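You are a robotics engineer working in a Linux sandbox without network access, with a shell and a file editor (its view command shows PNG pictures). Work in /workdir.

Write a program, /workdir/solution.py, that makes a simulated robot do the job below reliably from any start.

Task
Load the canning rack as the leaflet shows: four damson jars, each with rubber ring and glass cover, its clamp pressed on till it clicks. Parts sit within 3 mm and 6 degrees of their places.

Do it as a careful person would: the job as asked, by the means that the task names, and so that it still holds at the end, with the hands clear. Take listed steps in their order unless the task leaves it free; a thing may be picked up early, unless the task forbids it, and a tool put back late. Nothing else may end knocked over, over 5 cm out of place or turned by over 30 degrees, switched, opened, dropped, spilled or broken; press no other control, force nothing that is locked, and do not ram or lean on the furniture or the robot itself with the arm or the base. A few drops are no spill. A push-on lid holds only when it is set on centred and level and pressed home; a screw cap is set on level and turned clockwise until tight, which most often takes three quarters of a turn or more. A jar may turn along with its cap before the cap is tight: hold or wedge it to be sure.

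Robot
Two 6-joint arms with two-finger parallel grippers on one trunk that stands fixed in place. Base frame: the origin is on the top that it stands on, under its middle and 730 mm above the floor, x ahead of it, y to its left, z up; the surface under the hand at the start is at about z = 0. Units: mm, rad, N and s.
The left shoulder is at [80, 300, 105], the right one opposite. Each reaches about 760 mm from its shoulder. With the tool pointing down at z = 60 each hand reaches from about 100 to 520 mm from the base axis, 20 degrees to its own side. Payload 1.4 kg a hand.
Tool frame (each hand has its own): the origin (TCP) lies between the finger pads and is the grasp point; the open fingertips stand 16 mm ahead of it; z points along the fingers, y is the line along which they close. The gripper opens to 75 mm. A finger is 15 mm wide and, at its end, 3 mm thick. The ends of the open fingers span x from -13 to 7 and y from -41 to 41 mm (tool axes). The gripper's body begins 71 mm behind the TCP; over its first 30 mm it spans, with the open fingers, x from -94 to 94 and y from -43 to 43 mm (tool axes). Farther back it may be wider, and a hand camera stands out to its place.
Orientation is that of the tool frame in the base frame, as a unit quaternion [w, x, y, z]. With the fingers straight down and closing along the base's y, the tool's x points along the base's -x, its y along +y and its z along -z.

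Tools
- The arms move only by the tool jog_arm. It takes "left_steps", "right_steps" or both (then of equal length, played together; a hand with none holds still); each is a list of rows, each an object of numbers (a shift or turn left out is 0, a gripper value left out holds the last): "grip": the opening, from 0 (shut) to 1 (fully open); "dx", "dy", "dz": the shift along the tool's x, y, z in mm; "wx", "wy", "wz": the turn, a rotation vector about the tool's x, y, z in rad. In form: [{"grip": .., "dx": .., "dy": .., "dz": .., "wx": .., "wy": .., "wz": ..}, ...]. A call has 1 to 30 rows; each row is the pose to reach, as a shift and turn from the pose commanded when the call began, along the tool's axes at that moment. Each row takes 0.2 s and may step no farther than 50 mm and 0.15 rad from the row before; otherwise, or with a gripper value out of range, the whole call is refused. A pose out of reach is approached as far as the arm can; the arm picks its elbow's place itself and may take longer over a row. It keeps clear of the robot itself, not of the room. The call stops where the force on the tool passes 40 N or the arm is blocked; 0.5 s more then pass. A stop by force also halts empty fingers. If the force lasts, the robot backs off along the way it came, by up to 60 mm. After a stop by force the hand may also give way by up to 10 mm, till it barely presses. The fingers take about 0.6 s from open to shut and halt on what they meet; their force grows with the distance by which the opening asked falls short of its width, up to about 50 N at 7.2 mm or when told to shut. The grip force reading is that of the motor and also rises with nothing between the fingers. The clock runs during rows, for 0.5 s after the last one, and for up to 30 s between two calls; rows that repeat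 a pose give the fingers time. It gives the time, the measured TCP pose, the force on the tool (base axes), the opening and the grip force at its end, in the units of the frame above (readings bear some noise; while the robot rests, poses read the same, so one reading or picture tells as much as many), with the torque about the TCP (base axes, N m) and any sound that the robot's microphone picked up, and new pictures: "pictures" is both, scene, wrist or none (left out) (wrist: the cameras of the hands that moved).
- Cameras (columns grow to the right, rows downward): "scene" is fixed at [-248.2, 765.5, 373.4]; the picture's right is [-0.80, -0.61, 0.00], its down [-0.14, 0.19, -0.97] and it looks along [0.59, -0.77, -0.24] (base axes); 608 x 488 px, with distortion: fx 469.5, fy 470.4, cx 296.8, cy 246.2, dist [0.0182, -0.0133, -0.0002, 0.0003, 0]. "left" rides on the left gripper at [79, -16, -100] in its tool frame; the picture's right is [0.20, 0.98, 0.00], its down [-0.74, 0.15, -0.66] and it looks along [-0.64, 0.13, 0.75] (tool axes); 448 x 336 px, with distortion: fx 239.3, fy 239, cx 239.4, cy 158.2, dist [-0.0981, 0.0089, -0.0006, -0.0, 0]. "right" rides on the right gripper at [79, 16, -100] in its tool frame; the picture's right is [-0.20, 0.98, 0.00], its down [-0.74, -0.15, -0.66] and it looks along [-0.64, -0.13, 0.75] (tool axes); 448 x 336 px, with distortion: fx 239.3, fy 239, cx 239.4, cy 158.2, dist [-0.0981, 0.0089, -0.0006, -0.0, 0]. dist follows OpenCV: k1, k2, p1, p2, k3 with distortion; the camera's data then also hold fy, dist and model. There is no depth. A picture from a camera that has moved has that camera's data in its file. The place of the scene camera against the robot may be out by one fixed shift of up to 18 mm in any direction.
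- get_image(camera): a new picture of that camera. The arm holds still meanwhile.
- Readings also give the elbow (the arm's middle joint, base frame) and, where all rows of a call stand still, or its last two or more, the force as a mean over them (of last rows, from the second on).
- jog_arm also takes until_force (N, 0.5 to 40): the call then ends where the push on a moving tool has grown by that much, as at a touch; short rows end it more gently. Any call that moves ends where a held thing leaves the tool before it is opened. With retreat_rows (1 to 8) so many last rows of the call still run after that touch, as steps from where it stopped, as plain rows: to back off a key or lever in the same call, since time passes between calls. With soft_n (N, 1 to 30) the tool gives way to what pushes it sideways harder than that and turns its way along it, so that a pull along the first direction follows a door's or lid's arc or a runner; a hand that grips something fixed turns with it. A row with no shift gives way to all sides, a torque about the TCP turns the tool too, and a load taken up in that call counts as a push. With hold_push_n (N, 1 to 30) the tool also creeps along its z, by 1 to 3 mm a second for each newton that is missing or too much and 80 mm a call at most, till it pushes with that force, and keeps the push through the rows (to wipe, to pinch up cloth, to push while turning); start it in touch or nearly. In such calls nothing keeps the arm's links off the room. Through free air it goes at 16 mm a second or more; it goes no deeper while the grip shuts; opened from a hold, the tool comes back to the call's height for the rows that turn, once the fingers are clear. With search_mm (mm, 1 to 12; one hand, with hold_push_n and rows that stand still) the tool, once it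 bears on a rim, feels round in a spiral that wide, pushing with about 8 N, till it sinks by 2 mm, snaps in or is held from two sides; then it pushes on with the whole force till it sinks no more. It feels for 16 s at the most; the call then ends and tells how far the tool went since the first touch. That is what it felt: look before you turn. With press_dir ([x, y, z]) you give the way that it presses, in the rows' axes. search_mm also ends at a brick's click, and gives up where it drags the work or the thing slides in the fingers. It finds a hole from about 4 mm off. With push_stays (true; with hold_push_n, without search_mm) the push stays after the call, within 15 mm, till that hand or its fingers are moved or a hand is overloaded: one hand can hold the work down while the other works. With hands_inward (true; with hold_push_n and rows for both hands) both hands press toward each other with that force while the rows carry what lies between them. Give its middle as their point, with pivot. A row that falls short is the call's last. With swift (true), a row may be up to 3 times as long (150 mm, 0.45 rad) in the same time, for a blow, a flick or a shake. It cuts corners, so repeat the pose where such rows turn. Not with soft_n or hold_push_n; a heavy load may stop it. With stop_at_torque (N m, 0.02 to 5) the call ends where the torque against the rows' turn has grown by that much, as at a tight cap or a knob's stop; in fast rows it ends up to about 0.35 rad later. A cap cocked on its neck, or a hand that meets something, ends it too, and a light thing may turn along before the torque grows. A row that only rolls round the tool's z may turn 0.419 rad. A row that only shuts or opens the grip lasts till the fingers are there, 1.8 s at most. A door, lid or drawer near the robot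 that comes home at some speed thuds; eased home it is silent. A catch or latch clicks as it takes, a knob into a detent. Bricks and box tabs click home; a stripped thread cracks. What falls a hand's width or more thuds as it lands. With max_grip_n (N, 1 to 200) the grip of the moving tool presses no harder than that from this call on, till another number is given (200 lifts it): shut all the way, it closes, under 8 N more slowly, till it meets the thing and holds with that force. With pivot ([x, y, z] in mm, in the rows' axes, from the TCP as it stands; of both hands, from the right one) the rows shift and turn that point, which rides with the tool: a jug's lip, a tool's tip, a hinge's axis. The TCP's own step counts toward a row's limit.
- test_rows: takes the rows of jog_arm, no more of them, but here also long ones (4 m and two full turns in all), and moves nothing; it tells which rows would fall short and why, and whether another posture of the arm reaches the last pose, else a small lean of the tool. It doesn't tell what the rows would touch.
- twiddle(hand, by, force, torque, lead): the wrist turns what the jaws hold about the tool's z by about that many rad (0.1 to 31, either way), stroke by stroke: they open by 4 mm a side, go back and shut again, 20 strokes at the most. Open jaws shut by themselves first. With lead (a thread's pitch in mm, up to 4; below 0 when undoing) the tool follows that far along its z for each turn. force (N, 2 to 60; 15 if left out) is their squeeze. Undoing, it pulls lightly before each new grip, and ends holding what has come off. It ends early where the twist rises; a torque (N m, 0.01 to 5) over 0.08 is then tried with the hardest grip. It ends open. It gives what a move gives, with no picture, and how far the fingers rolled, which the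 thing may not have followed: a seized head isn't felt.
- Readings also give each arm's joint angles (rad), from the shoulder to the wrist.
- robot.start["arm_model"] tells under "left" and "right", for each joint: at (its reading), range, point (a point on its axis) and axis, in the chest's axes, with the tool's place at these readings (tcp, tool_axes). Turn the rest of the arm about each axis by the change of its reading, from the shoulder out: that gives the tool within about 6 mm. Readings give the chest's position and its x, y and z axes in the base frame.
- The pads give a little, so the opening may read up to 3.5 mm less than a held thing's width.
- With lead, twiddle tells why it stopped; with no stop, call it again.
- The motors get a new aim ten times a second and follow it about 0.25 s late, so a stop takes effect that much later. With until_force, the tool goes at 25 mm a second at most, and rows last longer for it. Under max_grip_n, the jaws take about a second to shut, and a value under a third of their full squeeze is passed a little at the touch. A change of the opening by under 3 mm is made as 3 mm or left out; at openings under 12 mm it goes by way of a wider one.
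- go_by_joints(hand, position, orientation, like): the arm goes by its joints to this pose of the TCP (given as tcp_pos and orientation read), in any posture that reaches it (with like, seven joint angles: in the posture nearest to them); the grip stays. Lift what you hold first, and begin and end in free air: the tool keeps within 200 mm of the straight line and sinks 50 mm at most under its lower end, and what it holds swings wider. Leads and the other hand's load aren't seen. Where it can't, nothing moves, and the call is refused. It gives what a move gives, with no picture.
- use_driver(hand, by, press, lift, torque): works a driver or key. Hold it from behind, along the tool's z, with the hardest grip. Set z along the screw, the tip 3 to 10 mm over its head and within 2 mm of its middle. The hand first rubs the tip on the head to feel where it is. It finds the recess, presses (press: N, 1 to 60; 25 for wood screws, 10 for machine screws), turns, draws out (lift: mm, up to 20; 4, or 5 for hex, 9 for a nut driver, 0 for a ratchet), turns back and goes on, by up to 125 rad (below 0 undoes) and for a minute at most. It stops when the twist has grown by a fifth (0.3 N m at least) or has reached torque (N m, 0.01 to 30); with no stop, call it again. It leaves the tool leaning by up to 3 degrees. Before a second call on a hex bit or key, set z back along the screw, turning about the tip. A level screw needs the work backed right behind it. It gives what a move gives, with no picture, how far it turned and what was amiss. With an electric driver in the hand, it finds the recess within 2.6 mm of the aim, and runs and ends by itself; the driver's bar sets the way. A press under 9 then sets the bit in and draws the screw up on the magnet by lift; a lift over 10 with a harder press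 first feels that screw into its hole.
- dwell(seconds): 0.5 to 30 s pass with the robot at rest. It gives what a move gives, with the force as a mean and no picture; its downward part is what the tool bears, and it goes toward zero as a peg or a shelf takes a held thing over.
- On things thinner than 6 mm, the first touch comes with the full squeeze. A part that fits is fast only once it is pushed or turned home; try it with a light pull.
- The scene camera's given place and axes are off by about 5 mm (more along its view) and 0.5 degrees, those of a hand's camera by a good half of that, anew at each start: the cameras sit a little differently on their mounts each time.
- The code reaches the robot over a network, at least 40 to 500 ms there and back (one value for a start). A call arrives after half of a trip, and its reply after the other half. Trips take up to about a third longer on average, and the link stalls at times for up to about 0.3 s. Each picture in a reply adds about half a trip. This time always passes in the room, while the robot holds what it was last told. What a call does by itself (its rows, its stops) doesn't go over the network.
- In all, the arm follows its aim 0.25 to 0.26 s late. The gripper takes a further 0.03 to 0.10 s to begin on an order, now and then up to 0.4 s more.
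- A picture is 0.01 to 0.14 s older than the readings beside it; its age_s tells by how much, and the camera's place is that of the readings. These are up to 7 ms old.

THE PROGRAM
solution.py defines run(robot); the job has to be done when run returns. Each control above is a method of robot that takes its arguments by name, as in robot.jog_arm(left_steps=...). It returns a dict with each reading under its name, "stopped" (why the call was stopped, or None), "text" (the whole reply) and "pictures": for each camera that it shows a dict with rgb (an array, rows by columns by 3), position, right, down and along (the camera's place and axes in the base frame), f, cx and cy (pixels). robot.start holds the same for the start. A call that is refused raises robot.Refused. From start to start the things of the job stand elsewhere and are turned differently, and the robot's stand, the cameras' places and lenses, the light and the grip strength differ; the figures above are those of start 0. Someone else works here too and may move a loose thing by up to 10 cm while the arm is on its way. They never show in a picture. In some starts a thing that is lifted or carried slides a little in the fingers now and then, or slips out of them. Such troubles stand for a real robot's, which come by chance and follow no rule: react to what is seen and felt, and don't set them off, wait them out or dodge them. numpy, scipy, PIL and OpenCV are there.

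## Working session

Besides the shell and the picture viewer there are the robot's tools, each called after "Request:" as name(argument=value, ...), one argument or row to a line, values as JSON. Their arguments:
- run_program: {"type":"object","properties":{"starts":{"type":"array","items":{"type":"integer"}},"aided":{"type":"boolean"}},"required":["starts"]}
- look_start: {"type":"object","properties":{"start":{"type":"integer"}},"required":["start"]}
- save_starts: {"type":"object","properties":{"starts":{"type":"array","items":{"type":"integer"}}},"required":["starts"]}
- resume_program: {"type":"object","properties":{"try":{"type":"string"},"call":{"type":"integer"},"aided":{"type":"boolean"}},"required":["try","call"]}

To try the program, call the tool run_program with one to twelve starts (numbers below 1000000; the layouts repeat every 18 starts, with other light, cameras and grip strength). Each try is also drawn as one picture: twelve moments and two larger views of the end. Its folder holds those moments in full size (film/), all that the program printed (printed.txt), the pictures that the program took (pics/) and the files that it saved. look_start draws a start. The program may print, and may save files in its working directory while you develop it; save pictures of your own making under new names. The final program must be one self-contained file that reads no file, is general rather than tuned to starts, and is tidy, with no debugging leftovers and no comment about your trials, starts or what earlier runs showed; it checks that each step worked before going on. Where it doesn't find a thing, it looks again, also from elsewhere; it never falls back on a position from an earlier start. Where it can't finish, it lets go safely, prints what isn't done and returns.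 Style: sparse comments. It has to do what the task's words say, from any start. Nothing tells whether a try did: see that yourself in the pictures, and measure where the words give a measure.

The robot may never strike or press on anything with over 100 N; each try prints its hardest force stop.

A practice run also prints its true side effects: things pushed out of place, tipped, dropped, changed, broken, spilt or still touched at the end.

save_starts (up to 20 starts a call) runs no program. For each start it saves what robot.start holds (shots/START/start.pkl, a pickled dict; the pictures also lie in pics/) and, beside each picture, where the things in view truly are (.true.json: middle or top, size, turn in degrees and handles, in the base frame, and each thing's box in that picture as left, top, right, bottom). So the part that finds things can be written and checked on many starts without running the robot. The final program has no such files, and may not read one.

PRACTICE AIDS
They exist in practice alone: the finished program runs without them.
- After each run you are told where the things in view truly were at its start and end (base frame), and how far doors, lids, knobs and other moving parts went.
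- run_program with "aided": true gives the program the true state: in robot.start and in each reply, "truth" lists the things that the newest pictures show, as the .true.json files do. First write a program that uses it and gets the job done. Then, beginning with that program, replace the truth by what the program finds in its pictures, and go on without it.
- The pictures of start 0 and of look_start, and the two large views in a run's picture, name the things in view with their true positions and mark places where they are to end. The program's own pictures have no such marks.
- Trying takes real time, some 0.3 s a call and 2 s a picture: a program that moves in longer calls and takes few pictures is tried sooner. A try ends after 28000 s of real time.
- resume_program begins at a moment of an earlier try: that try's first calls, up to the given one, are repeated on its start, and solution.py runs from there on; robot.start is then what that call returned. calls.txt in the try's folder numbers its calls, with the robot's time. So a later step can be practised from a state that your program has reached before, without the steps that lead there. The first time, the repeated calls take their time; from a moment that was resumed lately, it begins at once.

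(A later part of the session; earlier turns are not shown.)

```bash
cd /workdir && cat src/c_view.py src/d_rack.py src/e_room.py
```

```text
# ----------------------------------------------------------------- pictures

# Finger points: (tool x, distance outwards from the pad, tool z).
FINGER_SECTIONS = np.array([[[6.3, 0, 15.5], [6.3, 2.5, 15.5], [-6.5, 0, 15.5], [-6.5, 2.5, 15.5]],
                            [[6.3, 1, -12], [6.3, 7.3, -12], [-33, 1, -12], [-33, 4, -12]],
                            [[6.3, 3, -62], [6.3, 28.5, -62], [-78, 3, -62], [-60, 24, -62]]])
FINGER_OUTLINES = {-1: [[-52.3, 2.5, -36], [-7.2, -.15, 14], [5.6, .26, 15.15], [6.2, 2.5, 15.3], [6.3, 7.3, -12],
                        [5.9, 25.1, -53.8], [6.1, 25, -62]],
                   1: [[5.5, 23.6, -68], [6.1, 23, -50.9], [6.6, 21.6, -47], [6.4, 7.1, -12], [6.3, 2.35, 15.2],
                       [5.3, .07, 15.4], [-6.8, .06, 14.55], [-54.9, 4, -34]]}


def finger_points(points, side, gap):
    return (np.asarray(points, float) + [0, gap / 2, 0]) * [1, side, 1]


class View:
    """A hand camera's picture with the camera's frame."""

    def __init__(self, picture, arm):
        self.rgb = np.asarray(picture['rgb'])
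        self.K = np.array([[picture['f'], 0, picture['cx']],
                           [0, picture.get('fy', picture['f']), picture['cy']], [0, 0, 1.]])
        self.dist = np.array(picture.get('dist', np.zeros(5)), float)
        self.arm, self.gap, self.uncorrected = arm, arm.gap, arm.uncorrected
        self.update()

    @property
    def log(self):
        return np.log(self.rgb.astype(np.float32) + 16)

    def update(self):
        self.tool = forward(self.arm.base, self.uncorrected + self.arm.offsets)
        self.camera = self.tool @ self.arm.mount
        self.free = np.zeros(self.rgb.shape[:2], np.uint8)
        self.free[3:246, 3:-3] = 1
        for side, k in product((-1, 1), (0, 1)):
            corners = finger_points(FINGER_SECTIONS[k:k + 2].reshape(-1, 3), side, self.gap)
            fine = np.linspace(corners[:, None], corners[None], 5).reshape(-1, 3)
            hull = cv2.convexHull(np.round(self.project(fine, self.arm.mount)).astype(np.int32))
            cv2.fillConvexPoly(self.free, hull, 0)
        self.free = cv2.erode(self.free, np.ones((3, 3), np.uint8))

    def project(self, points, camera=None):
        camera = self.camera if camera is None else camera
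        X = (np.asarray(points, float) - pos(camera)) @ rot(camera)
        z = np.maximum(X[..., 2], 1e-3)
        x, y = X[..., 0] / z, X[..., 1] / z
        r = np.minimum(x * x + y * y, 3)
        k1, k2, p1, p2, k3 = self.dist
        g = 1 + r * (k1 + r * (k2 + r * k3))
        return np.stack([(x * g + 2 * p1 * x * y + p2 * (r + 2 * x * x)) * self.K[0, 0] + self.K[0, 2],
                         (y * g + p1 * (r + 2 * y * y) + 2 * p2 * x * y) * self.K[1, 1] + self.K[1, 2]], -1)

    def rays(self, uv):
        uv = np.asarray(uv, float)
        flat = cv2.undistortPointsIter(uv.reshape(-1, 1, 2), self.K, self.dist, None, None, (3, 20, 1e-9))
        rays = np.c_[flat.reshape(-1, 2), np.ones(len(flat))] @ rot(self.camera).T
        return rays.reshape(uv.shape[:-1] + (3,))

    def on_level(self, uv, z):
        d = self.rays(uv)
        return pos(self.camera) + d * ((z - self.camera[2, 3]) / np.minimum(d[..., 2], -1e-3))[..., None]

    def without(self, points):
        """This view with the part of the picture that some points span left out."""
        view = copy(self)
        view.free = self.free.copy()
        hull = cv2.convexHull(np.round(np.clip(self.project(points), -999, 999)).astype(np.int32))
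        cv2.fillConvexPoly(view.free, hull, 0)
        cv2.polylines(view.free, [hull], True, 0, 5)
        return view

    def open_at(self, uv):
        """Whether pixels show the room rather than the hand."""
        return sample(self.free, uv) > 0


def sample(image, uv):
    flat = np.clip(uv, -9, 9999).reshape(-1, 2).astype(np.float32)
    n = len(flat)
    flat = np.r_[flat, np.zeros((-n % 512 if n else 512, 2), np.float32)].reshape(-1, 512, 2)
    out = cv2.remap(image, flat, None, cv2.INTER_LINEAR, borderMode=cv2.BORDER_REPLICATE)
    return out.reshape((-1,) + image.shape[2:])[:n].reshape(uv.shape[:-1] + image.shape[2:])


# An outline is an array of rows: point, tangent and the colour step expected on crossing it
# from the tangent's right to its left in the picture (zero for a step of any kind).

ANY_STEP = np.zeros(3)
BRIGHTER = np.ones(3) / 3


def along_lines(corners, step=ANY_STEP, spacing=2.5):
    rows = []
    for a, b in zip(np.asarray(corners, float), np.asarray(corners, float)[1:]):
        n = max(int(norm(b - a) / spacing), 2)
        u = (np.arange(n)[:, None] + .7) / (n + .4)
        rows.append(np.c_[a + u * (b - a), np.tile(np.r_[unit(b - a), step], (n, 1))])
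    return np.concatenate(rows)


def along_circle(radius, z, step=ANY_STEP, n=64):
    p = circle(radius, z, n)
    return np.c_[p, unit(np.cross(UP, p)), np.tile(step, (n, 1))]


def place_outline(view, outline, T):
    """Pixels and unit normals of an outline."""
    uv = view.project(apply(T, outline[:, :3]))
    t = unit(view.project(apply(T, outline[:, :3] + .2 * outline[:, 3:6])) - uv)
    return uv, np.stack([t[..., 1], -t[..., 0]], -1)


def step_strength(change, expected):
    grey = change.mean(-1)
    size = np.sqrt(grey ** 2 + 3 * np.sum((change - grey[..., None]) ** 2, -1))
    return np.where(np.any(expected != 0, -1), np.sum(change * expected, -1), size)


def edge_score(view, outline, frames, blur=1., cap=.06):
    """Mean support, 0 to 1, that the picture gives an outline at each of many frames."""
    smooth = cv2.GaussianBlur(view.log, (0, 0), blur)
    gy, gx = np.gradient(smooth, axis=(0, 1))
    scores = []
    for part in np.array_split(frames, 1 + len(frames) * len(outline) // 200000):
        uv, n = place_outline(view, outline, part)
        x, y = sample(gx, uv), sample(gy, uv)
        across = step_strength(x * n[..., :1] + y * n[..., 1:], outline[:, 6:])
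        along = step_strength(x * n[..., 1:] - y * n[..., :1], ANY_STEP)
        seen = view.open_at(uv)
        scores.append((np.tanh((across - .7 * along) * blur / cap) * seen).sum(-1)
                      / np.maximum(seen.sum(-1), .5 * len(outline)))
    return np.concatenate(scores)


def nearest_edges(smooth, uv, normals, expected, reach):
    t = np.arange(-reach - 1, reach + 1.01, .5)
    profile = sample(smooth, uv[:, None] + normals[:, None] * t[:, None])
    g = step_strength(profile[:, 2:] - profile[:, :-2], expected[:, None])
    a, b, c, t = g[:, :-2], g[:, 1:-1], g[:, 2:], t[2:-2]
    merit = np.where((b >= a) & (b >= c) & (b > 0), np.tanh(b / .08) * np.exp(-.6 * (t / reach) ** 2), 0)
    rows, k = np.arange(len(uv)), merit.argmax(1)
    a, b, c = a[rows, k], b[rows, k], c[rows, k]
    offset = t[k] + .5 * np.clip((a - c) / (2 * (a - 2 * b + c) - 1e-9), -1, 1)
    return offset, np.where(merit[rows, k] > 0, np.tanh((b / .025) ** 2), 0)


def moved(T, x, pivot):
    """T shifted by x[:3] and turned by x[3:] (degrees) about the pivot."""
    R = turn(np.radians(x[..., 3:]))
    return frame(pivot + x[..., :3] + R @ (pos(T) - pivot), R @ rot(T))


def fit_outline(views, outline_of, start, spread, reaches=(5, 3, 2, 1.5), pivot=None, guess=None):
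    """Move a frame until its outline lies on the edges in the views.

    spread is a 6 x k matrix whose columns are the expected ways (mm, degrees) off from start.
    Returns the frame and the share of the outline that found an edge."""
    pivot = pos(start) if pivot is None else pivot
    spread = np.diag(spread) if np.ndim(spread) == 1 else spread
    smooth = [cv2.GaussianBlur(view.log, (0, 0), .7) for view in views]
    k = spread.shape[1]
    x = np.zeros(k) if guess is None else np.linalg.lstsq(spread, guess, rcond=None)[0]
    share = 0.
    for reach in reaches:
        frames = moved(start, np.r_[[x], x + .01 * np.eye(k)] @ spread.T, pivot)
        slopes, offsets, weights, total = [], [], [], 0
        for view, image in zip(views, smooth):
            outline = outline_of(view, frames[0])
            total += len(outline)
            uv, n = place_outline(view, outline, frames)
            seen = view.open_at(uv[0])
            offset, weight = nearest_edges(image, uv[0, seen], n[0, seen], outline[seen, 6:], reach)
            slopes.append(np.sum((uv[1:] - uv[0]) * n[0], -1).T[seen] / .01)
            offsets.append(offset)
            weights.append(weight)
        J, offset, weight = map(np.concatenate, (slopes, offsets, weights))
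        d = np.zeros(k)
        for scale in np.array([1, .6, .4, .3, .3]) * reach:
            w = weight / (1 + ((J @ d - offset) / scale) ** 2) ** 2
            d = np.linalg.solve(J.T @ (J * w[:, None]) + np.eye(k), J.T @ (w * offset) - x)
        x = x + d
        share = np.sum(weight / (1 + ((J @ d - offset) / .8) ** 4)) / max(len(offset), .4 * total, 1)
    return moved(start, spread @ x, pivot), share


def find_mount(views):
    """The camera's place on the hand, from the open fingers in several pictures."""
    view = copy(views[0])
    arm = view.arm
    view.rgb = np.mean([v.rgb for v in views], 0)
    view.camera, view.free = arm.nominal_mount, np.ones_like(view.free)
    outline = np.concatenate([along_lines(finger_points(corners, side * arm.sign, view.gap), -arm.sign * BRIGHTER)
                              for side, corners in FINGER_OUTLINES.items()])
    steps = np.arange(-8, 8.1)
    shifts = np.array(list(product(steps, steps, steps[::2]))) @ rot(view.camera).T
    best = shifts[edge_score(view, outline, frame(shifts), 1.5, .15).argmax()]
    T, share = fit_outline([view], lambda *_: outline, frame(), [3, 3, 3, .25, .25, .25], (4, 3, 2, 2),
                           pos(view.camera), np.r_[best, 0, 0, 0])
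    return inv(T) @ arm.nominal_mount, share


# ----------------------------------------------------------------- the rack
# Its frame lies on the plate's middle with the handles along y.

BOARD_Z = 12.
PLATE_Z = 18.
PLATE_RADIUS = 112.
HOLE_PITCH = 16.58
CUP_RADIUS, CUP_HEIGHT = 30.3, 17.
CUPS = np.array([[x, y, 0] for x in (52.6, -52.6) for y in (52.6, -52.6)])
RACK_OUTLINE = np.concatenate([along_circle(PLATE_RADIUS, 0, n=200)]
                              + [along_circle(CUP_RADIUS + 1.5, CUP_HEIGHT, n=60) + np.r_[c, np.zeros(6)] for c in CUPS])


def plate_holes(view, middle, half):
    """Dark dots on the plate's level around a place."""
    g = np.arange(-half, half, .75)
    X, Y = np.meshgrid(g + middle[0], g + middle[1], indexing='ij')
    uv = view.project(np.stack([X, Y, np.full_like(X, PLATE_Z)], -1))
    s = 2 / .75
    gx, gy = np.gradient(cv2.GaussianBlur(sample(view.log.mean(2), uv), (0, 0), s))
    (xx, xy), yy = np.gradient(gx), np.gradient(gy, axis=1)
    both = (xx + yy) * s * s
    low = both / 2 - np.sqrt(((xx - yy) / 2) ** 2 + xy ** 2) * s * s
    peak = (low == ndimage.maximum_filter(low, 11)) & (low > .008) & (low > .31 * both) & view.open_at(uv)
    i, j = np.array(np.nonzero(peak[1:-1, 1:-1])) + 1

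    def finer(a, b, c):
        return .75 * np.clip((a - c) / (2 * (a - 2 * b + c) - 1e-12), -1, 1)

    return np.c_[X[i, j] + finer(both[i - 1, j], both[i, j], both[i + 1, j]),
                 Y[i, j] + finer(both[i, j - 1], both[i, j], both[i, j + 1])]


def square_lattice(dots):
    """The most dots that lie on a square lattice, and their places in it."""
    best = (np.zeros((0, 2)), np.zeros((0, 2)))
    whole = np.c_[dots, np.ones(len(dots))]
    done = np.zeros(len(dots), bool)
    for seed, dot in enumerate(dots):
        near = (dots - dot)[np.abs(norm(dots - dot) - HOLE_PITCH) < 3.5]
        if done[seed] or len(near) < 3:
            continue
        R = about(2, np.angle(np.sum(np.exp(4j * np.arctan2(near[:, 1], near[:, 0])))) / 4)[:2, :2]
        ij = np.round(near @ R / HOLE_PITCH)
        good = (np.abs(ij).sum(1) == 1) & (norm(near @ R - ij * HOLE_PITCH) < 4)
        if good.sum() < 3 or np.linalg.matrix_rank(ij[good]) < 2:
            continue
        H = np.linalg.inv(np.r_[np.c_[np.linalg.lstsq(ij[good], near[good], rcond=None)[0].T, dot], [[0, 0, 1]]])
        for radius in (2.5, 4, 6, 9, 13):
            u = whole @ H.T
            u = u[:, :2] / u[:, 2:]
            ij = np.round(u)
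            good = (norm(u - ij) < (.14 if radius < 9 else .08)) & (norm(ij) < radius)
            if good.sum() < 6:
                break
            if radius < 4 or good.sum() < 14:
                H = np.r_[np.linalg.lstsq(whole[good], ij[good], rcond=None)[0].T, [[0, 0, 1]]]
            else:
                H = cv2.findHomography(dots[good], ij[good], 0)[0]
            if H is None:
                break
        else:
            done |= good & (good.sum() > 40)
            if good.sum() > len(best[0]):
                best = (dots[good], ij[good])
    return best


def plate_pose(view, points, uv, start):
    fit = least_squares(lambda x: (view.project(apply(moved(start, x, pos(start)), points)) - uv).ravel(),
                        np.zeros(6), loss='soft_l1', f_scale=.3)
    return moved(start, fit.x, pos(start)), np.sqrt(np.mean(fit.fun ** 2))


def sight_rack(view, expected=None):
    """The rack's frame as this view has it (turned by some quarter turns, if not expected), or None."""
    if expected is None:
        dots = plate_holes(view, view.on_level(np.array([224., 90.]), PLATE_Z), 260)
    else:
        dots = plate_holes(view, pos(expected), 160)
    dots, ij = square_lattice(dots)
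    if len(dots) < 25 or np.ptp(ij, axis=0).min() < 5:
        return None
    ij = ij - np.round(ij.mean(0))
    points = np.c_[ij * HOLE_PITCH, np.zeros(len(ij))]
    A = np.linalg.lstsq(np.c_[points[:, :2], np.ones(len(ij))], dots, rcond=None)[0]
    start = frame(np.r_[A[2], PLATE_Z], about(2, np.arctan2(A[0, 1] - A[1, 0], A[0, 0] + A[1, 1])))
    T, error = plate_pose(view, points, view.project(np.c_[dots, np.full(len(dots), PLATE_Z)]), start)
    shifts = np.array(list(product(range(-5, 6), range(-5, 6), [0])))
    outside = np.sum(norm(ij - shifts[:, None, :2]) > 6.3, 1)
    frames = T @ frame(shifts * HOLE_PITCH)
    scores = edge_score(view, RACK_OUTLINE, frames) - .03 * outside
    first, second = np.argsort(-scores)[:2]
    if error > .6 or scores[first] < scores[second] + .08:
        return None
    T = frames[first]
    if expected is not None:
        T = max((T @ frame(R=about(2, k * np.pi / 2)) for k in range(4)), key=lambda F: F[:3, 0] @ expected[:3, 0])
    return T


def track_rack(view, expected):
    """The rack's frame from a few of the plate's holes, given that it is within 6 mm of the expected one."""
    dots = plate_holes(view, pos(expected), 115)
    dots = np.c_[dots, np.full(len(dots), PLATE_Z)]
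    own = apply(inv(expected), dots)[:, :2]
    off = wrap(own, HOLE_PITCH)
    votes = (norm(off[:, None] - off) < 1.3) & (norm(own) < 108) & (norm(off) < 6.5)
    if len(dots) == 0 or votes.sum(1).max() < max(8, len(dots) / 5):
        return None
    good = votes[votes.sum(1).argmax()]
    points, uv = np.c_[own - off, np.zeros(len(own))][good], view.project(dots[good])
    spread = np.array([5, 5, 1, .3, .3, .5])
    fit = least_squares(lambda x: np.r_[(view.project(apply(moved(expected, x * spread, pos(expected)), points))
                                         - uv).ravel() / .5, x], np.zeros(6), loss='soft_l1')
    return moved(expected, fit.x * spread, pos(expected))


ARM_ERRORS = np.array([.6, .4, .4, 2.5, 2.5, 2.5, 30, 30, 30, .6, .6])


def calibrate(arms, sightings, rack):
    """Fit each arm's joint zeros and footing, and the rack's frame, to (view, rack in camera) pairs."""
    groups = [(arm, [(view.uncorrected, seen) for view, seen in sightings if view.arm is arm]) for arm in arms]
    groups = [(arm, np.array([p[0] for p in pairs]), np.array([p[1] for p in pairs])) for arm, pairs in groups if pairs]
    heading = np.arctan2(rack[1, 0], rack[0, 0])

    def rack_at(x):
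        return frame([rack[0, 3] + x[0], rack[1, 3] + x[1], PLATE_Z], about(2, heading + np.radians(x[2])))

    def errors(arm, x):
        x = x * ARM_ERRORS
        return np.radians(x[:6]), moved(arm.nominal_base, np.r_[x[6:], 0], pos(arm.nominal_base))

    def misses(x):
        rows = [x[:3] / 50, x[3:]]
        for (arm, angles, seen), own in zip(groups, x[3:].reshape(len(groups), -1)):
            offsets, base = errors(arm, own)
            off = inv(rack_at(x)) @ forward(base, angles + offsets) @ arm.mount @ seen
            rows.append(np.c_[pos(off) / .7, np.degrees(turn_vec(rot(off))) / .17].ravel())
            rows.append(pos(forward(base, arm.first + offsets) - forward(arm.nominal_base, arm.first)) / 3)
        return np.concatenate(rows)

    fit = least_squares(misses, np.zeros(3 + len(ARM_ERRORS) * len(groups)), loss='soft_l1', f_scale=2.)
    for (arm, _, _), own in zip(groups, fit.x[3:].reshape(len(groups), -1)):
        arm.offsets, arm.base = errors(arm, own)
    return rack_at(fit.x), np.sqrt(np.mean(fit.fun ** 2))


# ------------------------------------------------------------ keeping clear

class Solid:
    """A box with rounded upright edges; with no half sides, a cylinder."""

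    def __init__(self, T, low, high, radius=0., half=(0, 0)):
        self.back = inv(T @ frame([0, 0, (low + high) / 2]))
        self.height, self.radius, self.half = (high - low) / 2, radius, np.array(half, float)

    def distance(self, points):
        p = np.abs(points @ rot(self.back).T + pos(self.back))
        q = p[..., :2] - self.half
        side = norm(np.maximum(q, 0)) + np.minimum(q.max(-1), 0) - self.radius
        end = p[..., 2] - self.height
        return np.hypot(np.maximum(side, 0), np.maximum(end, 0)) + np.minimum(np.maximum(side, end), 0)


def hand_balls(gap):
    """Balls (x, y, z, radius) that fill the hand, in the tool's frame."""
    sections = np.r_[np.linspace(*FINGER_SECTIONS[:2], 5), np.linspace(*FINGER_SECTIONS[1:], 5)[1:]]
    skin = np.linspace(sections[:, :2], sections[:, 2:], 5).reshape(-1, 3)
    fingers = np.concatenate([finger_points(skin, side, gap) for side in (-1, 1)])
    body = [[x, y, -84, 20] for x in (-76, -44, -12) for y in np.linspace(-1, 1, 4) * max(gap / 2 + 8, 26)]
    return np.r_[np.c_[fingers, np.zeros(len(fingers))], body, [[-44, 0, -120, 36], [15, 0, -118, 16], [45, 0, -116, 16]]]


def arm_balls(arm, a, gap, extra=None):
    """Centres (..., n, 3) and radii of balls that fill an arm and what it holds."""
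    shoulder, elbow, pitch, centre, ahead, T = links(arm.base, a)
    hand = np.r_[hand_balls(gap), [np.r_[pos(arm.nominal_mount) - 10 * arm.nominal_mount[:3, 2], 25]]]
    if extra is not None:
        hand = np.r_[hand, extra]
    big = [(centre, 40), (centre + 45 * ahead, 38), ((centre + pitch) / 2 + 40 * ahead, 38), (pitch, 42)]
    big += [(elbow + u * (pitch - elbow), 45) for u in (0, .25, .5, .75)]
    big += [(shoulder + u * (elbow - shoulder), 42) for u in (.3, .55, .8)]
    return (np.concatenate([apply(T, hand[:, :3]), np.stack([b[0] for b in big], -2)], -2),
            np.r_[hand[:, 3], [b[1] for b in big]])


MAST = np.array([[32., 0, 10], [-114, 0, 314]])


def rod_distance(points, a, b):
    a, b = a[..., None, :], b[..., None, :]
    u = np.clip(np.sum((points - a) * (b - a), -1) / np.sum((b - a) ** 2, -1), 0, 1)
    return norm(points - a - u[..., None] * (b - a))


def body_distance(arm, a):
    """The room that is left before the arm's controller stops it short of the robot's own body."""
    shoulder, elbow, pitch, centre, _, T = links(arm.nominal_base, a - arm.offsets)
    hand = apply(T, [[-35, 0, -63], [92, -18 * arm.sign, -106], [-41, 0, -147]])
    post = pos(arm.nominal_base)
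    wrist = np.concatenate([hand, np.stack([centre, pitch], -2)], -2)
    return np.concatenate([rod_distance(wrist, *MAST) - [111, 53, 85, 98, 118],
                           150 * norm(a[..., None, :] - arm.barred) - 25,
                           rod_distance(hand, shoulder, elbow) - [118, 60, 92],
                           rod_distance(hand, post * [1, 1, 0], post - [0, 0, 7]) - [144, 86, 118]], -1).min(-1)


class Space:
    """What one arm has to keep clear of."""

    def __init__(self, arm, solids, other, gap=None, held=None):
        self.arm, self.solids, self.held = arm, solids, held
        self.post = Solid(arm.base, -105, 50, 52)
        self.gap = arm.gap if gap is None else gap
        centres, radii = other
        self.other = np.c_[centres, radii + 12][radii > 0]

    def clearance(self, a):
        centres, radii = arm_balls(self.arm, np.nan_to_num(a), self.gap, self.held)
        clear = 2 * body_distance(self.arm, np.nan_to_num(a))
        clear = np.minimum(clear, (self.post.distance(centres[..., :-3, :]) - radii[:-3]).min(-1))
        flat = centres.reshape(-1, 3)
        middle = (flat.min(0) + flat.max(0)) / 2
        span = norm(flat - middle).max() + 100
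        for solid in self.solids:
            if solid.distance(middle) < span:
                clear = np.minimum(clear, (solid.distance(centres) - radii).min(-1))
        big = centres[..., radii > 0, None, :]
        apart = norm(big - self.other[:, :3]) - radii[radii > 0, None] - self.other[:, 3]
        return np.where(np.isnan(a).any(-1), -99, np.minimum(clear, apart.min((-1, -2))))

    def passable(self, corners, margin, ends):
        """Whether a chain of joint poses keeps the margin, less near ends that are tighter."""
        path = joint_path(corners)
        tips = pos(forward(self.arm.base, path))
        need = np.full(len(path), float(margin))
        for end, clear in ends:
            need = np.minimum(need, clear - 1.5 + .2 * norm(tips - end))
        return all(np.all(self.clearance(path[k::3]) > need[k::3]) for k in (1, 0, 2) if k < len(path))

    def route(self, start, goal, rng):
        """Joint poses leading from start to goal, or None."""
        ends = [(pos(forward(self.arm.base, a)), float(self.clearance(a))) for a in (start, goal)]

        def raised(a, lift, fold):
            b = a + np.array([0, -lift - fold, fold * .8, .2 * fold + .6 * lift, 0, 0])
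            return np.clip(b, JOINT_LOW + self.arm.offsets + .05, JOINT_HIGH + self.arm.offsets - .05)

        tries = [[start, goal]]
        for fold, lift in sorted(product((0, .2, .45), (.08, .16, .26, .4, .6)), key=lambda t: 1.5 * t[0] + t[1]):
            tries += [[start, raised(start, lift, fold), raised(goal, lift, fold), goal]]
        for corners in tries:
            if self.passable(corners, 16, ends):
                return joint_path(corners)
        trees = [[[start]], [[goal]]]
        for k in range(1200):
            margin = max(16 - k / 80, 7)
            own, facing = trees[k % 2], trees[1 - k % 2]
            chain = own[rng.integers(len(own))]
            step = raised(chain[-1] + rng.normal(0, rng.uniform(.03, .35), 6), rng.uniform(0, .3), rng.uniform(-.15, .2))
            if self.passable([chain[-1], step], margin, ends):
                own.append(chain + [step])
                nearest = min(facing, key=lambda c: norm(c[-1] - step))
                if self.passable([step, nearest[-1]], margin, ends):
                    corners = (own[-1] + nearest[::-1])[::1 - 2 * (k % 2)]
                    for i in range(len(corners) - 2, 0, -1):
                        if self.passable([corners[i - 1], corners[i + 1]], margin, ends):
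                            del corners[i]
                    return joint_path(corners)
        return None


def joint_path(corners, step=.025):
    return np.concatenate([np.linspace(a, b, 1 + int(np.abs(b - a).max() / step), endpoint=False)
                           for a, b in zip(corners, corners[1:])] + [[corners[-1]]])
```

```bash
cd /workdir && cat src/f_things.py src/g_bench.py
```

```text
# ---------------------------------------------------------------- the parts
# Round parts have their frame under their middle, a clamp under the middle of its back.

ORANGE = np.array([.85, -.95, .1])
PURPLE = np.array([.2, -.7, .3])
GREEN = np.array([-1., 1., 0])
NEAR, FAR, BOTH = 1, -1, 0
FINGERTIP = 15.5


def round_outline(eye, circles, walls):
    """Outline of a turned shape seen from eye; the steps are those on going inwards."""
    parts = []
    for radius, z, side, step in circles:
        rows = along_circle(radius, z, step if eye[2] > z else -step)
        facing = unit(rows[:, :2]) @ eye[:2] - radius
        parts.append(rows[(facing * side >= 0)])
    for radius, low, high, step in walls:
        if norm(eye[:2]) > radius + 8:
            for side in (-1, 1):
                t = np.arctan2(eye[1], eye[0]) + side * np.arccos(radius / norm(eye[:2]))
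                ends = [[radius * np.cos(t), radius * np.sin(t), z] for z in (low, high)[::side]]
                parts.append(along_lines(ends, step))
    return np.concatenate(parts)


class Holds:
    """Ways to take a part: tool frames in the part's frame, with the part's width there and a cost."""

    def __init__(self, rows):
        tips, axes, self.widths, self.costs = map(np.array, zip(*rows))
        self.gaps = np.where(self.widths < 8, 10, np.minimum(self.widths + 18, OPENING))
        self.frames = frame(tips - FINGERTIP * axes[..., 2], axes)


class Thing:
    turns, fine_turns = (frame(R=about(2, np.arange(n) * 2 * np.pi / n)) for n in (24, 360))

    def __init__(self, T):
        self.T = T
        self.seat = None

    @property
    def centre(self):
        return np.array([0, 0, (self.low + self.high) / 2])

    @property
    def middle(self):
        return apply(self.T, [self.centre])[0]

    @property
    def tilt(self):
        return angle_between(self.T[:3, 2], UP)

    @property
    def level(self):
        return abs(wrap(self.tilt, 90)) < 4

    @property
    def corners(self):
        return np.r_[circle(self.radius, self.low, 12), circle(self.radius, self.high, 12)]

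    def outline(self, view, T):
        return self.seen_from(apply(inv(T), [pos(view.camera)])[0])

    def solid(self):
        return Solid(self.T, self.low, self.high, self.radius)

    def resting(self, place, R):
        """Its frame when turned by R, with its middle over a point and its lowest corner on that point's level."""
        p = np.asarray(place, float) - R @ self.centre
        p[..., 2] = np.asarray(place)[..., 2] - (self.corners @ R.swapaxes(-1, -2))[..., 2].min(-1)
        return frame(p, R)


def jar_holds():
    for lean in (0, 10, 20, 30):
        R = tool_axes(0, lean)
        yield [0, 0, 60] + 14 * R[:, 2], R, 57, 0
    for lean in (-135, -112, -90, -68, -55, -50, -45, -40, -35, -20, 35, 40, 45, 50, 55, 68, 90, 112, 135):
        R = tool_axes(0, lean)
        yield [0, 0, 42 if abs(lean) < 60 else 34] + 11 * R[:, 2], R, 57, .3


class Jar(Thing):
    name, low, high, radius = 'jar', 0., 70., 29.
    holds, mass, squeeze = Holds(jar_holds()), .15, 40
    sure, slack = .2, [2, .4, 3, .5, 5, 0]
    rests = np.r_[[np.eye(3)], about(2, np.arange(8) * np.pi / 4) @ about(1, np.radians(88))]

    def seen_from(self, eye):
        circles = [(27.3, 0, NEAR if eye[2] > 0 else BOTH, PURPLE), (27.3, 58, NEAR, -PURPLE)]
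        if eye[2] > 80:
            circles += [(19.8, 70, NEAR, PURPLE), (20.5, 61.5, FAR, PURPLE)]
        if eye[2] > 58:
            circles += [(27.3, 58, FAR, PURPLE)]
        return round_outline(eye, circles, [(27.3, 2, 56, PURPLE)])


def ring_holds():
    for lean, outer in product((0, 12, 24, 34), (-1, 1)):
        yield [0, 25.75 * outer, -2 + lean / 17], tool_axes(0, lean), 5.5, lean / 30


class Ring(Thing):
    name, low, high, radius = 'ring', 0., 2.5, 28.5
    holds, mass, squeeze = Holds(ring_holds()), 0, 12
    sure, slack = .25, [2.5, .7, 2, 4, 5, 4]
    rests = about(1, np.array([0.]))

    def seen_from(self, eye):
        under, over = (0, 2.5) if eye[2] > 1 else (2.5, 0)
        return round_outline(eye, [(28.5, under, NEAR, ORANGE), (28.5, over, FAR, ORANGE),
                                   (23, over, NEAR, -ORANGE), (23, under, FAR, -ORANGE)], [])


def cover_holds():
    for lean in (0, 10, 20, 30, 40):
        R = tool_axes(0, lean)
        yield [0, 0, 6] + (4.5 - lean / 10) * R[:, 2], R, 57.5, lean / 60


class Cover(Thing):
    name, low, high, radius = 'cover', 0., 11., 29.
    holds, mass, squeeze = Holds(cover_holds()), .04, 30
    sure, slack = .3, [2, .4, 2, 1, 4, 0]
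    rests = about(1, np.array([0.]))

    def seen_from(self, eye):
        under, over = (0, 10) if eye[2] > 5 else (10, 0)
        return round_outline(eye, [(29, under, NEAR, GREEN), (29, over, FAR, GREEN)], [(29, 1, 9, GREEN)])


def clamp_sheets():
    side = np.array([[32.5, -23.5], [30.3, -19], [30.7, .6]])
    side = np.r_[side, side[::-1] * [-1, 1]]
    sheets = [[[a[0], -7, a[1]], [a[0], 7, a[1]], [b[0], 7, b[1]], [b[0], -7, b[1]]] for a, b in zip(side, side[1:])]
    sheets += [[[28.2, y, .6], [23.3, y, 9.5], [-23.3, y, 9.5], [-28.2, y, .6]] for y in (-6.6, 6.6)]
    edges = [along_lines([[x, y, z] for x, z in side], spacing=2) for y in (-7, 7)]
    edges += [along_lines(sheet, spacing=2) for sheet in sheets[5:]]
    edges += [along_lines([[x, -7, z], [x, 7, z]], spacing=2) for x, z in side[[0, 2, 3, 5]]]
    return np.array(sheets, float), np.concatenate(edges)


def clamp_holds():
    for size, side in product((0, 12, 24, 36, 45, 54, 70, 90, 110, 126, 135, 144, 160, 180), (-1, 1)):
        if side > 0 or size % 180:
            R = tool_axes(90, side * size)
            yield [0, 0, -9] + 4 * abs(np.cos(np.radians(2 * size))) * R[:, 2], R, 63, .3
    for lean in (-24, -12, 0, 12, 24, 36):
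        R = tool_axes(0, lean)
        yield [0, 0, 1] + 2 * R[:, 2], R, 14, 0
    for lean, side in product((-36, -24, 0, 12, 24, 36, 44), (-1, 1)):
        R = about(0, side * np.pi / 2) @ tool_axes(0, lean)
        yield [0, 0, 4.8] + 4 * abs(np.cos(np.radians(2 * lean))) * R[:, 2], R, 10, 1


class Clamp(Thing):
    name, low, high, radius = 'clamp', -23.5, 9.5, 33.
    holds, mass, squeeze = Holds(clamp_holds()), 0, 25
    sure, slack = .3, [2.5, .5, 2, 1.5, 5, 1.5]
    turns = fine_turns = frame(R=about(2, np.array([0, np.pi])))
    rests = np.r_[about(2, np.arange(6) * np.pi / 6), about(2, np.arange(12) * np.pi / 6) @ about(0, np.pi / 2)]
    sheets, edges = clamp_sheets()
    corners = np.array([[x * s, y, z] for x, z in ((32.7, -23.5), (31.2, 1.2), (23.3, 9.5)) for s in (-1, 1) for y in (-7, 7)])

    def seen_from(self, eye):
        points = self.edges[:, :3]
        rays = unit(eye - points)
        normals = unit(np.cross(self.sheets[:, 1] - self.sheets[:, 0], self.sheets[:, 2] - self.sheets[:, 1]))
        far = np.sum((self.sheets[:, 0] - points[:, None]) * normals, -1) / (rays @ normals.T + 1e-9)
        hits = points[:, None] + far[..., None] * rays[:, None]
        inwards = unit(np.cross(normals[:, None], np.roll(self.sheets, -1, 1) - self.sheets))
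        inside = np.all(np.sum((hits[:, :, None] - self.sheets) * inwards, -1) > -.5, -1)
        return self.edges[~np.any(inside & (far > 2), 1) & (norm(np.cross(rays, self.edges[:, 3:6])) > .3)]

    def solid(self):
        return Solid(self.T, self.low, self.high, 0, (32.5, 7))


# ---------------------------------------------------------------- the bench

BOARD_HALF = (177., 470.)


class Bench:
    """The robot with what it knows of the things before it."""

    def __init__(self, robot):
        self.arms = [Arm(robot, 'left'), Arm(robot, 'right')]
        self.rng = np.random.default_rng(1)
        self.rack = None
        self.things, self.fixtures = [], []
        self.surveyed = False
        self.sightings = []

    def other(self, arm):
        return self.arms[arm is self.arms[0]]

    def solids(self, skip=()):
        solids = [Solid(frame(), -500, 0, 3000), Solid(frame([15, 0, 0]), 0, 70, 55),
                  Solid(frame(MAST[0], aligning(UP, MAST[1] - MAST[0])), 0, 900, 32)]
        solids += [Solid(arm.nominal_base, -105, -101, 0, (40, 102)) for arm in self.arms]
        if not self.surveyed:
            solids.append(Solid(frame(), 0, 100, 3000))
        if self.rack is None:
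            return solids + [Solid(frame([800, 0, 0]), 0, 300, 0, (290, 900))]
        rack = self.rack
        solids.append(Solid(rack, -100, BOARD_Z - PLATE_Z, 0, BOARD_HALF))
        solids.append(Solid(rack, -8, CUP_HEIGHT, PLATE_RADIUS))
        solids += [Solid(rack @ frame([0, y, 0]), 0, 56 - PLATE_Z, 0, (32, 6)) for y in (-110, 110)]
        leaflet = rack @ frame([BOARD_HALF[0] - 4, 345, -PLATE_Z], about(1, .61))
        solids.append(Solid(leaflet @ frame([40, 0, 0]), -20, 335, 0, (40, 228)))
        return solids + self.fixtures + [thing.solid() for thing in self.things if thing not in skip]

    def space(self, arm, skip=(), gap=None, held=None):
        other = self.other(arm)
        return Space(arm, self.solids(skip), arm_balls(other, other.parked, OPENING), gap, held)

    def travel(self, arm, goal, space=None, speed=35.):
        """Through free air to the given joint angles."""
        other = self.other(arm)
        space = space or self.space(arm)
        space = Space(arm, space.solids, arm_balls(other, other.angles, other.gap), space.gap, space.held)
        for _ in range(3):
            path = space.route(arm.angles, goal, self.rng)
            if path is None:
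                raise Trouble('no clear way')
            if arm.follow(path[1:] if len(path) > 1 else path, speed):
                return
        raise Trouble('the arm was stopped on its way')

    def park(self, arm):
        if np.abs(arm.angles - arm.parked).max() > .1:
            self.travel(arm, arm.parked)

    def vantages(self, arm, target, distance, slant=40., spread=(50, 25), count=3000, margin=25):
        """Joint poses from which the camera has the target in the clear part of its picture."""
        rng = self.rng
        heading, lean = rng.uniform(0, 2 * np.pi, count), np.radians(slant) * np.sqrt(rng.uniform(0, 1, count))
        ray = np.c_[np.sin(lean) * np.cos(heading), np.sin(lean) * np.sin(heading), -np.cos(lean)]
        aim = unit(np.c_[rng.uniform(-1, 1, (count, 2)) * spread / 239 + [-.04, -.33], np.ones(count)])
        R = turn(ray * rng.uniform(0, 2 * np.pi, (count, 1))) @ aligning(aim, ray)
        a = arm.solve(frame(target - ray * rng.uniform(*distance, (count, 1)), R) @ inv(arm.mount))
        a = a[(arm.room(a) > .08) & (np.abs(a[:, 4]) < .8)][:300]
        return a[self.space(arm).clearance(a) > margin] if len(a) else a

    def look_from(self, arm, choices):
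        """A view from the first of the joint poses that the arm can get to."""
        for a in choices[:5]:
            try:
                self.travel(arm, a)
                return arm.look()
            except Trouble:
                continue
        return None

    def note_rack(self, view):
        T = sight_rack(view, self.rack)
        if T is not None:
            self.sightings.append((view, inv(view.camera) @ T))
        return T

    def find_rack(self, arm):
        for x, y in product((360, 260, 460), (0, 180, -180, 360, -360)):
            choices = self.vantages(arm, np.array([x, y, PLATE_Z]), (230, 300))
            view = self.look_from(arm, choices[np.argsort(norm(choices - arm.angles))])
            T = view and sight_rack(view)
            if T is not None:
                return max((T @ frame(R=about(2, k * np.pi / 2)) for k in range(4)), key=lambda F: F[0, 0])
        return None

    def tune(self):
        """Find the rack, and by it each arm's errors."""
        for arm in self.arms[::-1]:
            self.park(arm)
        views = []
        for arm in self.arms:
            if self.rack is None:
                T = self.find_rack(arm)
                if T is None:
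                    self.park(arm)
                    continue
                self.rack = frame([T[0, 3], T[1, 3], PLATE_Z], about(2, np.arctan2(T[1, 0], T[0, 0])))
            choices = self.vantages(arm, pos(self.rack), (190, 290), 45)
            picked = [choices[np.argmin(norm(choices - arm.angles))]]
            while len(picked) < 7:
                apart = norm((choices[:, None] - picked) * [1, 2, 2, 1.5, 1, .5]).min(1)
                picked.append(choices[np.argsort(-apart)[len(choices) // 20]])
            own = []
            while picked:
                a = picked.pop(int(np.argmin(norm(picked - arm.angles))))
                own += filter(None, [self.look_from(arm, [a])])
            arm.mount, share = find_mount(own)
            for view in own:
                view.update()
                self.note_rack(view)
            self.rack, error = calibrate(self.arms, self.sightings, self.rack)
            say('tune', arm.side, share, len(self.sightings), error, pos(self.rack), np.degrees(arm.offsets))
            self.park(arm)
            views += own
        for view in views:
            view.update()
        return views
```

```bash
cd /workdir && cat src/h_plan.py src/i_hands.py
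```

```text
# ----------------------------------------------------------------- planning

RELAY_COST = 2.5


def way_out(tools):
    """The direction nearest to straight up in which open fingers slide off a part."""
    closing = tools[..., :3, 1]
    return unit(UP - closing[..., 2:] * closing)


def held_balls(thing, hold):
    """Balls that fill a held part, in the tool's frame."""
    points = apply(inv(hold), np.r_[thing.corners, [thing.centre]])
    return np.c_[points, np.r_[np.zeros(len(points) - 1), min(thing.radius, (thing.high - thing.low) / 2)]]


class Planner(Bench):
    def effort(self, arm, tools, gap, skip, leeway=0):
        """How awkward each tool frame is for an arm; infinite where it can't be had."""
        a, over = arm.solve(tools), arm.solve(shifted(tools, 30 * way_out(tools)))
        room = np.minimum(arm.room(a), arm.room(over) + .02)
        can = (room > .03 - .02 * leeway) & (tools[..., 2, 2] < -.45)
        cost = np.full(room.shape, np.inf)
        if can.any():
            space = self.space(arm, skip, gap)
            clear, a = np.minimum(space.clearance(a[can]), space.clearance(over[can]) - 3), a[can]
            cost[can] = np.where(clear > -.5 - leeway, (angle_between(tools[can][:, :3, 2], -UP) / 50) ** 2 + .5 * a[:, 4] ** 2
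                                 + .08 * a[:, 5] ** 2 + 2 * np.exp(-room[can] / .07) + np.exp(-clear / 2)
                                 + 2 * np.exp(-body_distance(arm, a) / 20), np.inf)
        return cost

    def ways(self, arm, thing, frames):
        """For a part at each of some frames and for each hold: the least effort, and the tool frame for it."""
        holds = thing.holds
        tools = frames[:, None, None] @ thing.turns[:, None] @ holds.frames
        cost = np.empty(tools.shape[:3])
        for gap, k in product(set(holds.gaps), range(len(frames))):
            own = holds.gaps == gap
            cost[k][:, own] = self.effort(arm, tools[k][:, own], gap, [thing])
        best = cost.argmin(1)
        return cost.min(1) + holds.costs / 2, tools[np.arange(len(frames))[:, None], best, np.arange(best.shape[1])]

    def free_places(self, thing, count=8):
        """Well spread places on the board with room for a hand around them."""
        grid = apply(self.rack, list(product(np.arange(-135, 136, 15), np.arange(-420, 421, 15), [BOARD_Z - PLATE_Z])))
        solids = self.solids([thing])
        room = np.min([s.distance(grid + [0, 0, 12]) for s in solids if s.distance(grid + [0, 0, 60]).max() > 200], 0)
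        merit = np.minimum(room, 85) - norm(grid[:, :2] - [280, 0]) / 25
        places = []
        while len(places) < count and np.any(room > 46):
            places.append(grid[np.argmax(np.where(room > 46, merit, -np.inf))])
            room = np.where(norm(grid - places[-1]) < 75, 0, room)
        return np.array(places).reshape(-1, 3)

    def plan(self, thing, goal):
        """The first move that brings a part to its goal: arm, hold, tool frame, and where it is put down."""
        ends = [self.ways(arm, thing, np.array([thing.T, goal])) for arm in self.arms]
        first, last = np.array([cost for cost, _ in ends]).swapaxes(0, 1)
        total, stops = (first + last)[:, None], [goal]
        if total.min() > RELAY_COST + 1:
            relays = np.array([thing.resting(place, R) for place in self.free_places(thing) for R in thing.rests])
            if len(relays):
                at = np.array([self.ways(arm, thing, relays)[0] for arm in self.arms])
                onward = RELAY_COST + (at + last[:, None]).min((0, 2))
                between = (at[:, :, None] + at[:, None]).min((0, 3))
                onward = np.minimum(onward, RELAY_COST + (between + onward).min(1))
                total = np.concatenate([total, first[:, None] + at + onward[:, None]], 1)
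                stops += list(relays)
        side, stop, hold = np.unravel_index(total.argmin(), total.shape)
        if np.isinf(total.min()):
            raise Trouble(f'no way to take the {thing.name} there')
        return self.arms[side], hold, ends[side][1][0, hold], None if stop == 0 else stops[stop]


# ------------------------------------------------------- taking and placing

def seek(thing, views, T, spread, pivot, count=1200):
    """The frame near T at which a part's outline best fits the views, and the share of it that does.

    spread is as for fit_outline."""
    rng = np.random.default_rng(0)
    spread = np.diag(spread) if np.ndim(spread) == 1 else spread
    outlines = [thing.outline(view, T) for view in views]
    best = np.zeros((1, spread.shape[1]))
    for size, blur in ((1.2, 2), (.45, 1.3), (.2, 1)):
        x = np.r_[best, best[rng.integers(len(best), size=count)] + rng.normal(0, size, (count, best.shape[1]))]
        frames = moved(T, x @ spread.T, pivot)
        scores = np.mean([edge_score(view, outline, frames, blur) for view, outline in zip(views, outlines)], 0)
        order, best = np.argsort(.006 * np.sum(x * x, 1) - scores), []
        for k in order[:200]:
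            if len(best) < 8 and all(norm(x[k] - b) > size for b in best):
                best.append(x[k])
        best = np.array(best)
    fits = [fit_outline(views, thing.outline, T, spread / 4, (2.5, 2, 1.5), pivot, spread @ x) for x in best[:3]]
    return max(zip(fits, best), key=lambda f: f[0][1] - .005 * f[1] @ f[1])[0]


def locate(thing, view, doubt=4.):
    """Where a resting part lies in a view, near where it is thought to be, and how well it fits."""
    spin = 4 if isinstance(thing, Clamp) else 0
    spread = [doubt, doubt, .6, .2, .2, spin] if thing.level else [doubt, doubt, 2, 3, 3, 3]
    return seek(thing, [view], thing.T, spread, thing.middle)


def in_hand(thing, hold, view):
    """The hold as the camera shows it, and how well that fits."""
    T, share = seek(thing, [view], view.tool @ inv(hold), np.kron(np.eye(2), rot(view.tool)) * thing.slack,
                    apply(view.tool, [[0, 0, 10]])[0])
    return inv(T) @ view.tool, share


class Hands(Planner):
    def hover(self, arm, tool, space, rise):
        """Brings the hand to a pose over a tool frame, no higher than it can reach."""
        for part in (1, .85, .7):
            over = shifted(tool, part * rise * way_out(tool))
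            a = arm.solve(over)
            if arm.room(a) > -.02 and space.clearance(a) > 0:
                self.park(self.other(arm))
                self.travel(arm, a, space)
                arm.settle(over, across=2.5, height=3, tilt=2, tries=2)
                return over
        raise Trouble('no room for the hand')

    def depth_in(self, thing, tool):
        """How far the open fingers have to rise to clear a part."""
        up = way_out(tool)
        tips = apply(tool, [[x, 0, FINGERTIP] for x in (-6.5, 6.5)])
        return (apply(thing.T, thing.corners) @ up).max() - (tips @ up).min()

    def approach(self, arm, thing, tool, gap):
        """Brings open fingers to a tool frame at a part, going by a look from just above."""
        hold = inv(thing.T) @ tool
        if abs(arm.gap - gap) > 3:
            arm.grip(gap)
        depth = min(self.depth_in(thing, tool), thing.high - thing.low + 8)
        for _ in range(3):
            self.hover(arm, thing.T @ hold, self.space(arm), depth + 20)
            view = arm.look()
            T, share = locate(thing, view)
            say('locate', thing.name, share, 'moved', pos(T) - pos(thing.T), 'to', pos(T))
            note('fit', n=view.n, kind=thing.name, T=T)
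            if share < thing.sure:
                raise Missing(thing)
            shift = norm(pos(T) - pos(thing.T))
            thing.T = T
            if shift < 5:
                break
        tool = thing.T @ hold
        for left in (depth + 3, depth / 2, 0):
            goal = shifted(tool, left * way_out(tool))
            if not arm.straight(goal, 10):
                raise Trouble('the hand met something')
            arm.settle(goal, (0, 0, 10), across=.9, height=1.2 if left == 0 else 2.5, tilt=1.5, tries=5)
        return tool, depth

    def take(self, arm, thing, k, tool):
        """Takes a part up by one of its holds and returns the tool's frame in the part's."""
        tool, depth = self.approach(arm, thing, tool, thing.holds.gaps[k])
        off = inv(tool) @ arm.pose
        hold = inv(thing.T) @ tool @ frame(pos(off) * [1, 0, 1], about(1, turn_vec(rot(off))[1]))
        width = thing.holds.widths[k]
        arm.grip(0, thing.squeeze)
        say('shut', arm.gap, 'off', pos(off), np.degrees(turn_vec(rot(off))), TRUTH(thing, arm))
        if abs(arm.gap - width) < 3 + width / 20:
            arm.load = thing.mass
            arm.straight(shifted(arm.pose, 25 * way_out(tool)), 10)
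        if abs(arm.gap - width) > 3 + width / 20:
            self.let_go(arm, thing.holds.gaps[k], depth + 15)
            raise Missing(thing)
        thing.T = arm.pose @ inv(hold)
        return hold

    def let_go(self, arm, gap, rise):
        arm.grip(gap)
        arm.load = 0.
        for part in (1, .6, .3):
            goal = shifted(arm.pose, part * rise * way_out(arm.pose))
            if arm.room(arm.solve(goal)) > -.05:
                return arm.straight(goal, 10)

    def setting(self, arm, thing, hold, goal, near=None):
        """The tool frame that sets a held part at its goal, if need be with the part a little askew."""
        for askew in (0, 2, 4, 7, 10):
            leans = moved(goal, np.c_[np.zeros((8, 3)), circle(askew, 0, 8)], pos(goal))[:8 if askew else 1]
            tools = (leans[:, None] @ (thing.turns if near is None else thing.fine_turns) @ hold).reshape(-1, 4, 4)
            change = 0 if near is None else norm(turn_vec(rot(tools) @ rot(near).T))
            if near is not None:
                tools, change = tools[np.argsort(change)[:150]], np.sort(change)[:150]
            cost = self.effort(arm, tools, arm.gap + 8, [thing], 3) + 8 * change
            if cost.min() < np.inf:
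                return tools[cost.argmin()]
        raise Trouble(f'the {thing.name} lies awkwardly in the hand')

    def put(self, arm, thing, hold, goal, aim=None, sunk=0., deeper=2.5):
        """Sets a held part down at a frame; aim(view, goal) corrects that by what the camera shows."""
        tool = self.setting(arm, thing, hold, goal)
        for _ in range(3):
            self.hover(arm, tool, self.space(arm, [thing], held=held_balls(thing, hold)), sunk + 22)
            view = arm.look()
            seen, share = in_hand(thing, hold, view)
            off = inv(hold) @ seen
            say('in hand', share, pos(off), np.degrees(turn_vec(rot(off))), 'gap', arm.gap, 'at', (view.tool @ inv(seen) @ np.r_[thing.centre, 1])[:3], TRUTH(thing, arm))
            note('fit', n=view.n, kind=thing.name, T=view.tool @ inv(seen))
            if share > thing.sure:
                hold = seen
            aimed = aim(view.without(apply(view.tool @ inv(hold), thing.corners)), goal) if aim else goal
            before, tool = tool, self.setting(arm, thing, hold, aimed, tool)
            if norm(turn_vec(rot(tool) @ rot(before).T)) < .08 and norm(pos(tool) - pos(before)) < 8:
                break
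        foot = apply(inv(hold), [[0, 0, thing.low]])[0]
        entry = shifted(tool, [0, 0, sunk])
        start = arm.above(entry, 4.5)
        arm.straight(shifted(start, [0, 0, 2]), 8)
        ok = arm.settle(start, foot, across=.5, height=1.5, tilt=1.5, tries=12)
        say('entry', ok, apply(arm.pose, [foot])[0] - apply(start, [foot])[0], 'want', pos(aimed), TRUTH(thing, arm, 1))
        down = (apply(arm.pose, [foot]) - apply(entry, [foot]))[0, 2]
        arm.sink(down + deeper, touching=True)
        if sunk:
            arm.straight(shifted(tool, [0, 0, -deeper]), 6, touching=True)
        say('down', apply(arm.pose, [foot])[0] - apply(tool, [foot])[0], arm.force, TRUTH(thing, arm, 1))
        thing.T = tool @ inv(hold)
        return tool

    def release(self, arm, thing, tool):
        self.let_go(arm, min(arm.gap + (6 if arm.gap < 8 else 14), OPENING), self.depth_in(thing, tool) + 20)
        say('left', TRUTH(thing, arm, 1), arm.sounds)

    def unseat(self, ring, goal):
        """Tips a ring over its stand's boss, which leaves no room for a finger inside it."""
        choices = []
        for arm, k, flip, lean in product(self.arms, range(4), (0, 180), (-15, 0, 15)):
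            axes = rot(self.rack) @ about(2, k * np.pi / 2)
            R = axes @ tool_axes(0, lean, flip)
            tool = frame(ring.middle - 8.5 * R[:, 2], R)
            tipped, leaning = (frame(ring.middle + axes @ [0, -10.3, lift], axes @ about(0, np.radians(tilt)))
                               for lift, tilt in ((5, 15), (0, 28)))
            tipped = tipped @ inv(frame(ring.middle, axes)) @ tool
            leaning = leaning @ frame(-ring.centre)
            cost = self.effort(arm, np.array([tool, tipped]), OPENING, [ring]).sum()
            if cost < np.inf:
                first, last = self.ways(arm, ring, np.array([leaning, goal]))[0]
                cost += np.min(first + np.minimum(last, 2 * RELAY_COST))
            choices.append((cost, arm, tool, tipped, leaning, axes[:, 1]))
        cost, arm, tool, tipped, leaning, raised = min(choices, key=lambda c: c[0])
        say('unseat', cost, arm.side, raised)
        if np.isinf(cost):
            raise Trouble('no way to take the ring')
        before = ring.middle
        self.approach(arm, ring, tool, OPENING)
        arm.grip(55, 6)
        tipped = shifted(tipped, pos(arm.pose) - pos(tool))
        arm.straight(shifted(tipped, 10.3 * raised), 6)
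        arm.settle(shifted(tipped, 10.3 * raised), (0, 0, 8.5), across=2.5, height=1.2, tilt=2.5, tries=2)
        say('tipped', arm.gap, TRUTH(ring, arm, 1))
        arm.straight(tipped, 2, touching=True)
        say('shifted', arm.gap, pos(arm.pose) - pos(tipped), TRUTH(ring, arm, 1))
        self.let_go(arm, OPENING, 30)
        ring.T = shifted(leaning, ring.middle - before)
        say('leaning', ring.middle, TRUTH(ring, arm, 1))

    def carry(self, thing, goal, **how):
        """Moves a part to its goal, putting it down on the way if no one hold will do."""
        for _ in range(5):
            arm, k, tool, stop = self.plan(thing, goal)
            say('---', thing.name, thing.middle, arm.side, 'hold', k, 'lean', angle_between(tool[:3, 2], -UP), 'stop', None if stop is None else (pos(stop), angle_between(stop[:3, 2], UP)))
            hold = self.take(arm, thing, k, tool)
            if stop is None:
                return arm, self.put(arm, thing, hold, goal, **how)
            self.release(arm, thing, self.put(arm, thing, hold, stop))
        raise Trouble(f'the {thing.name} did not get there')
```

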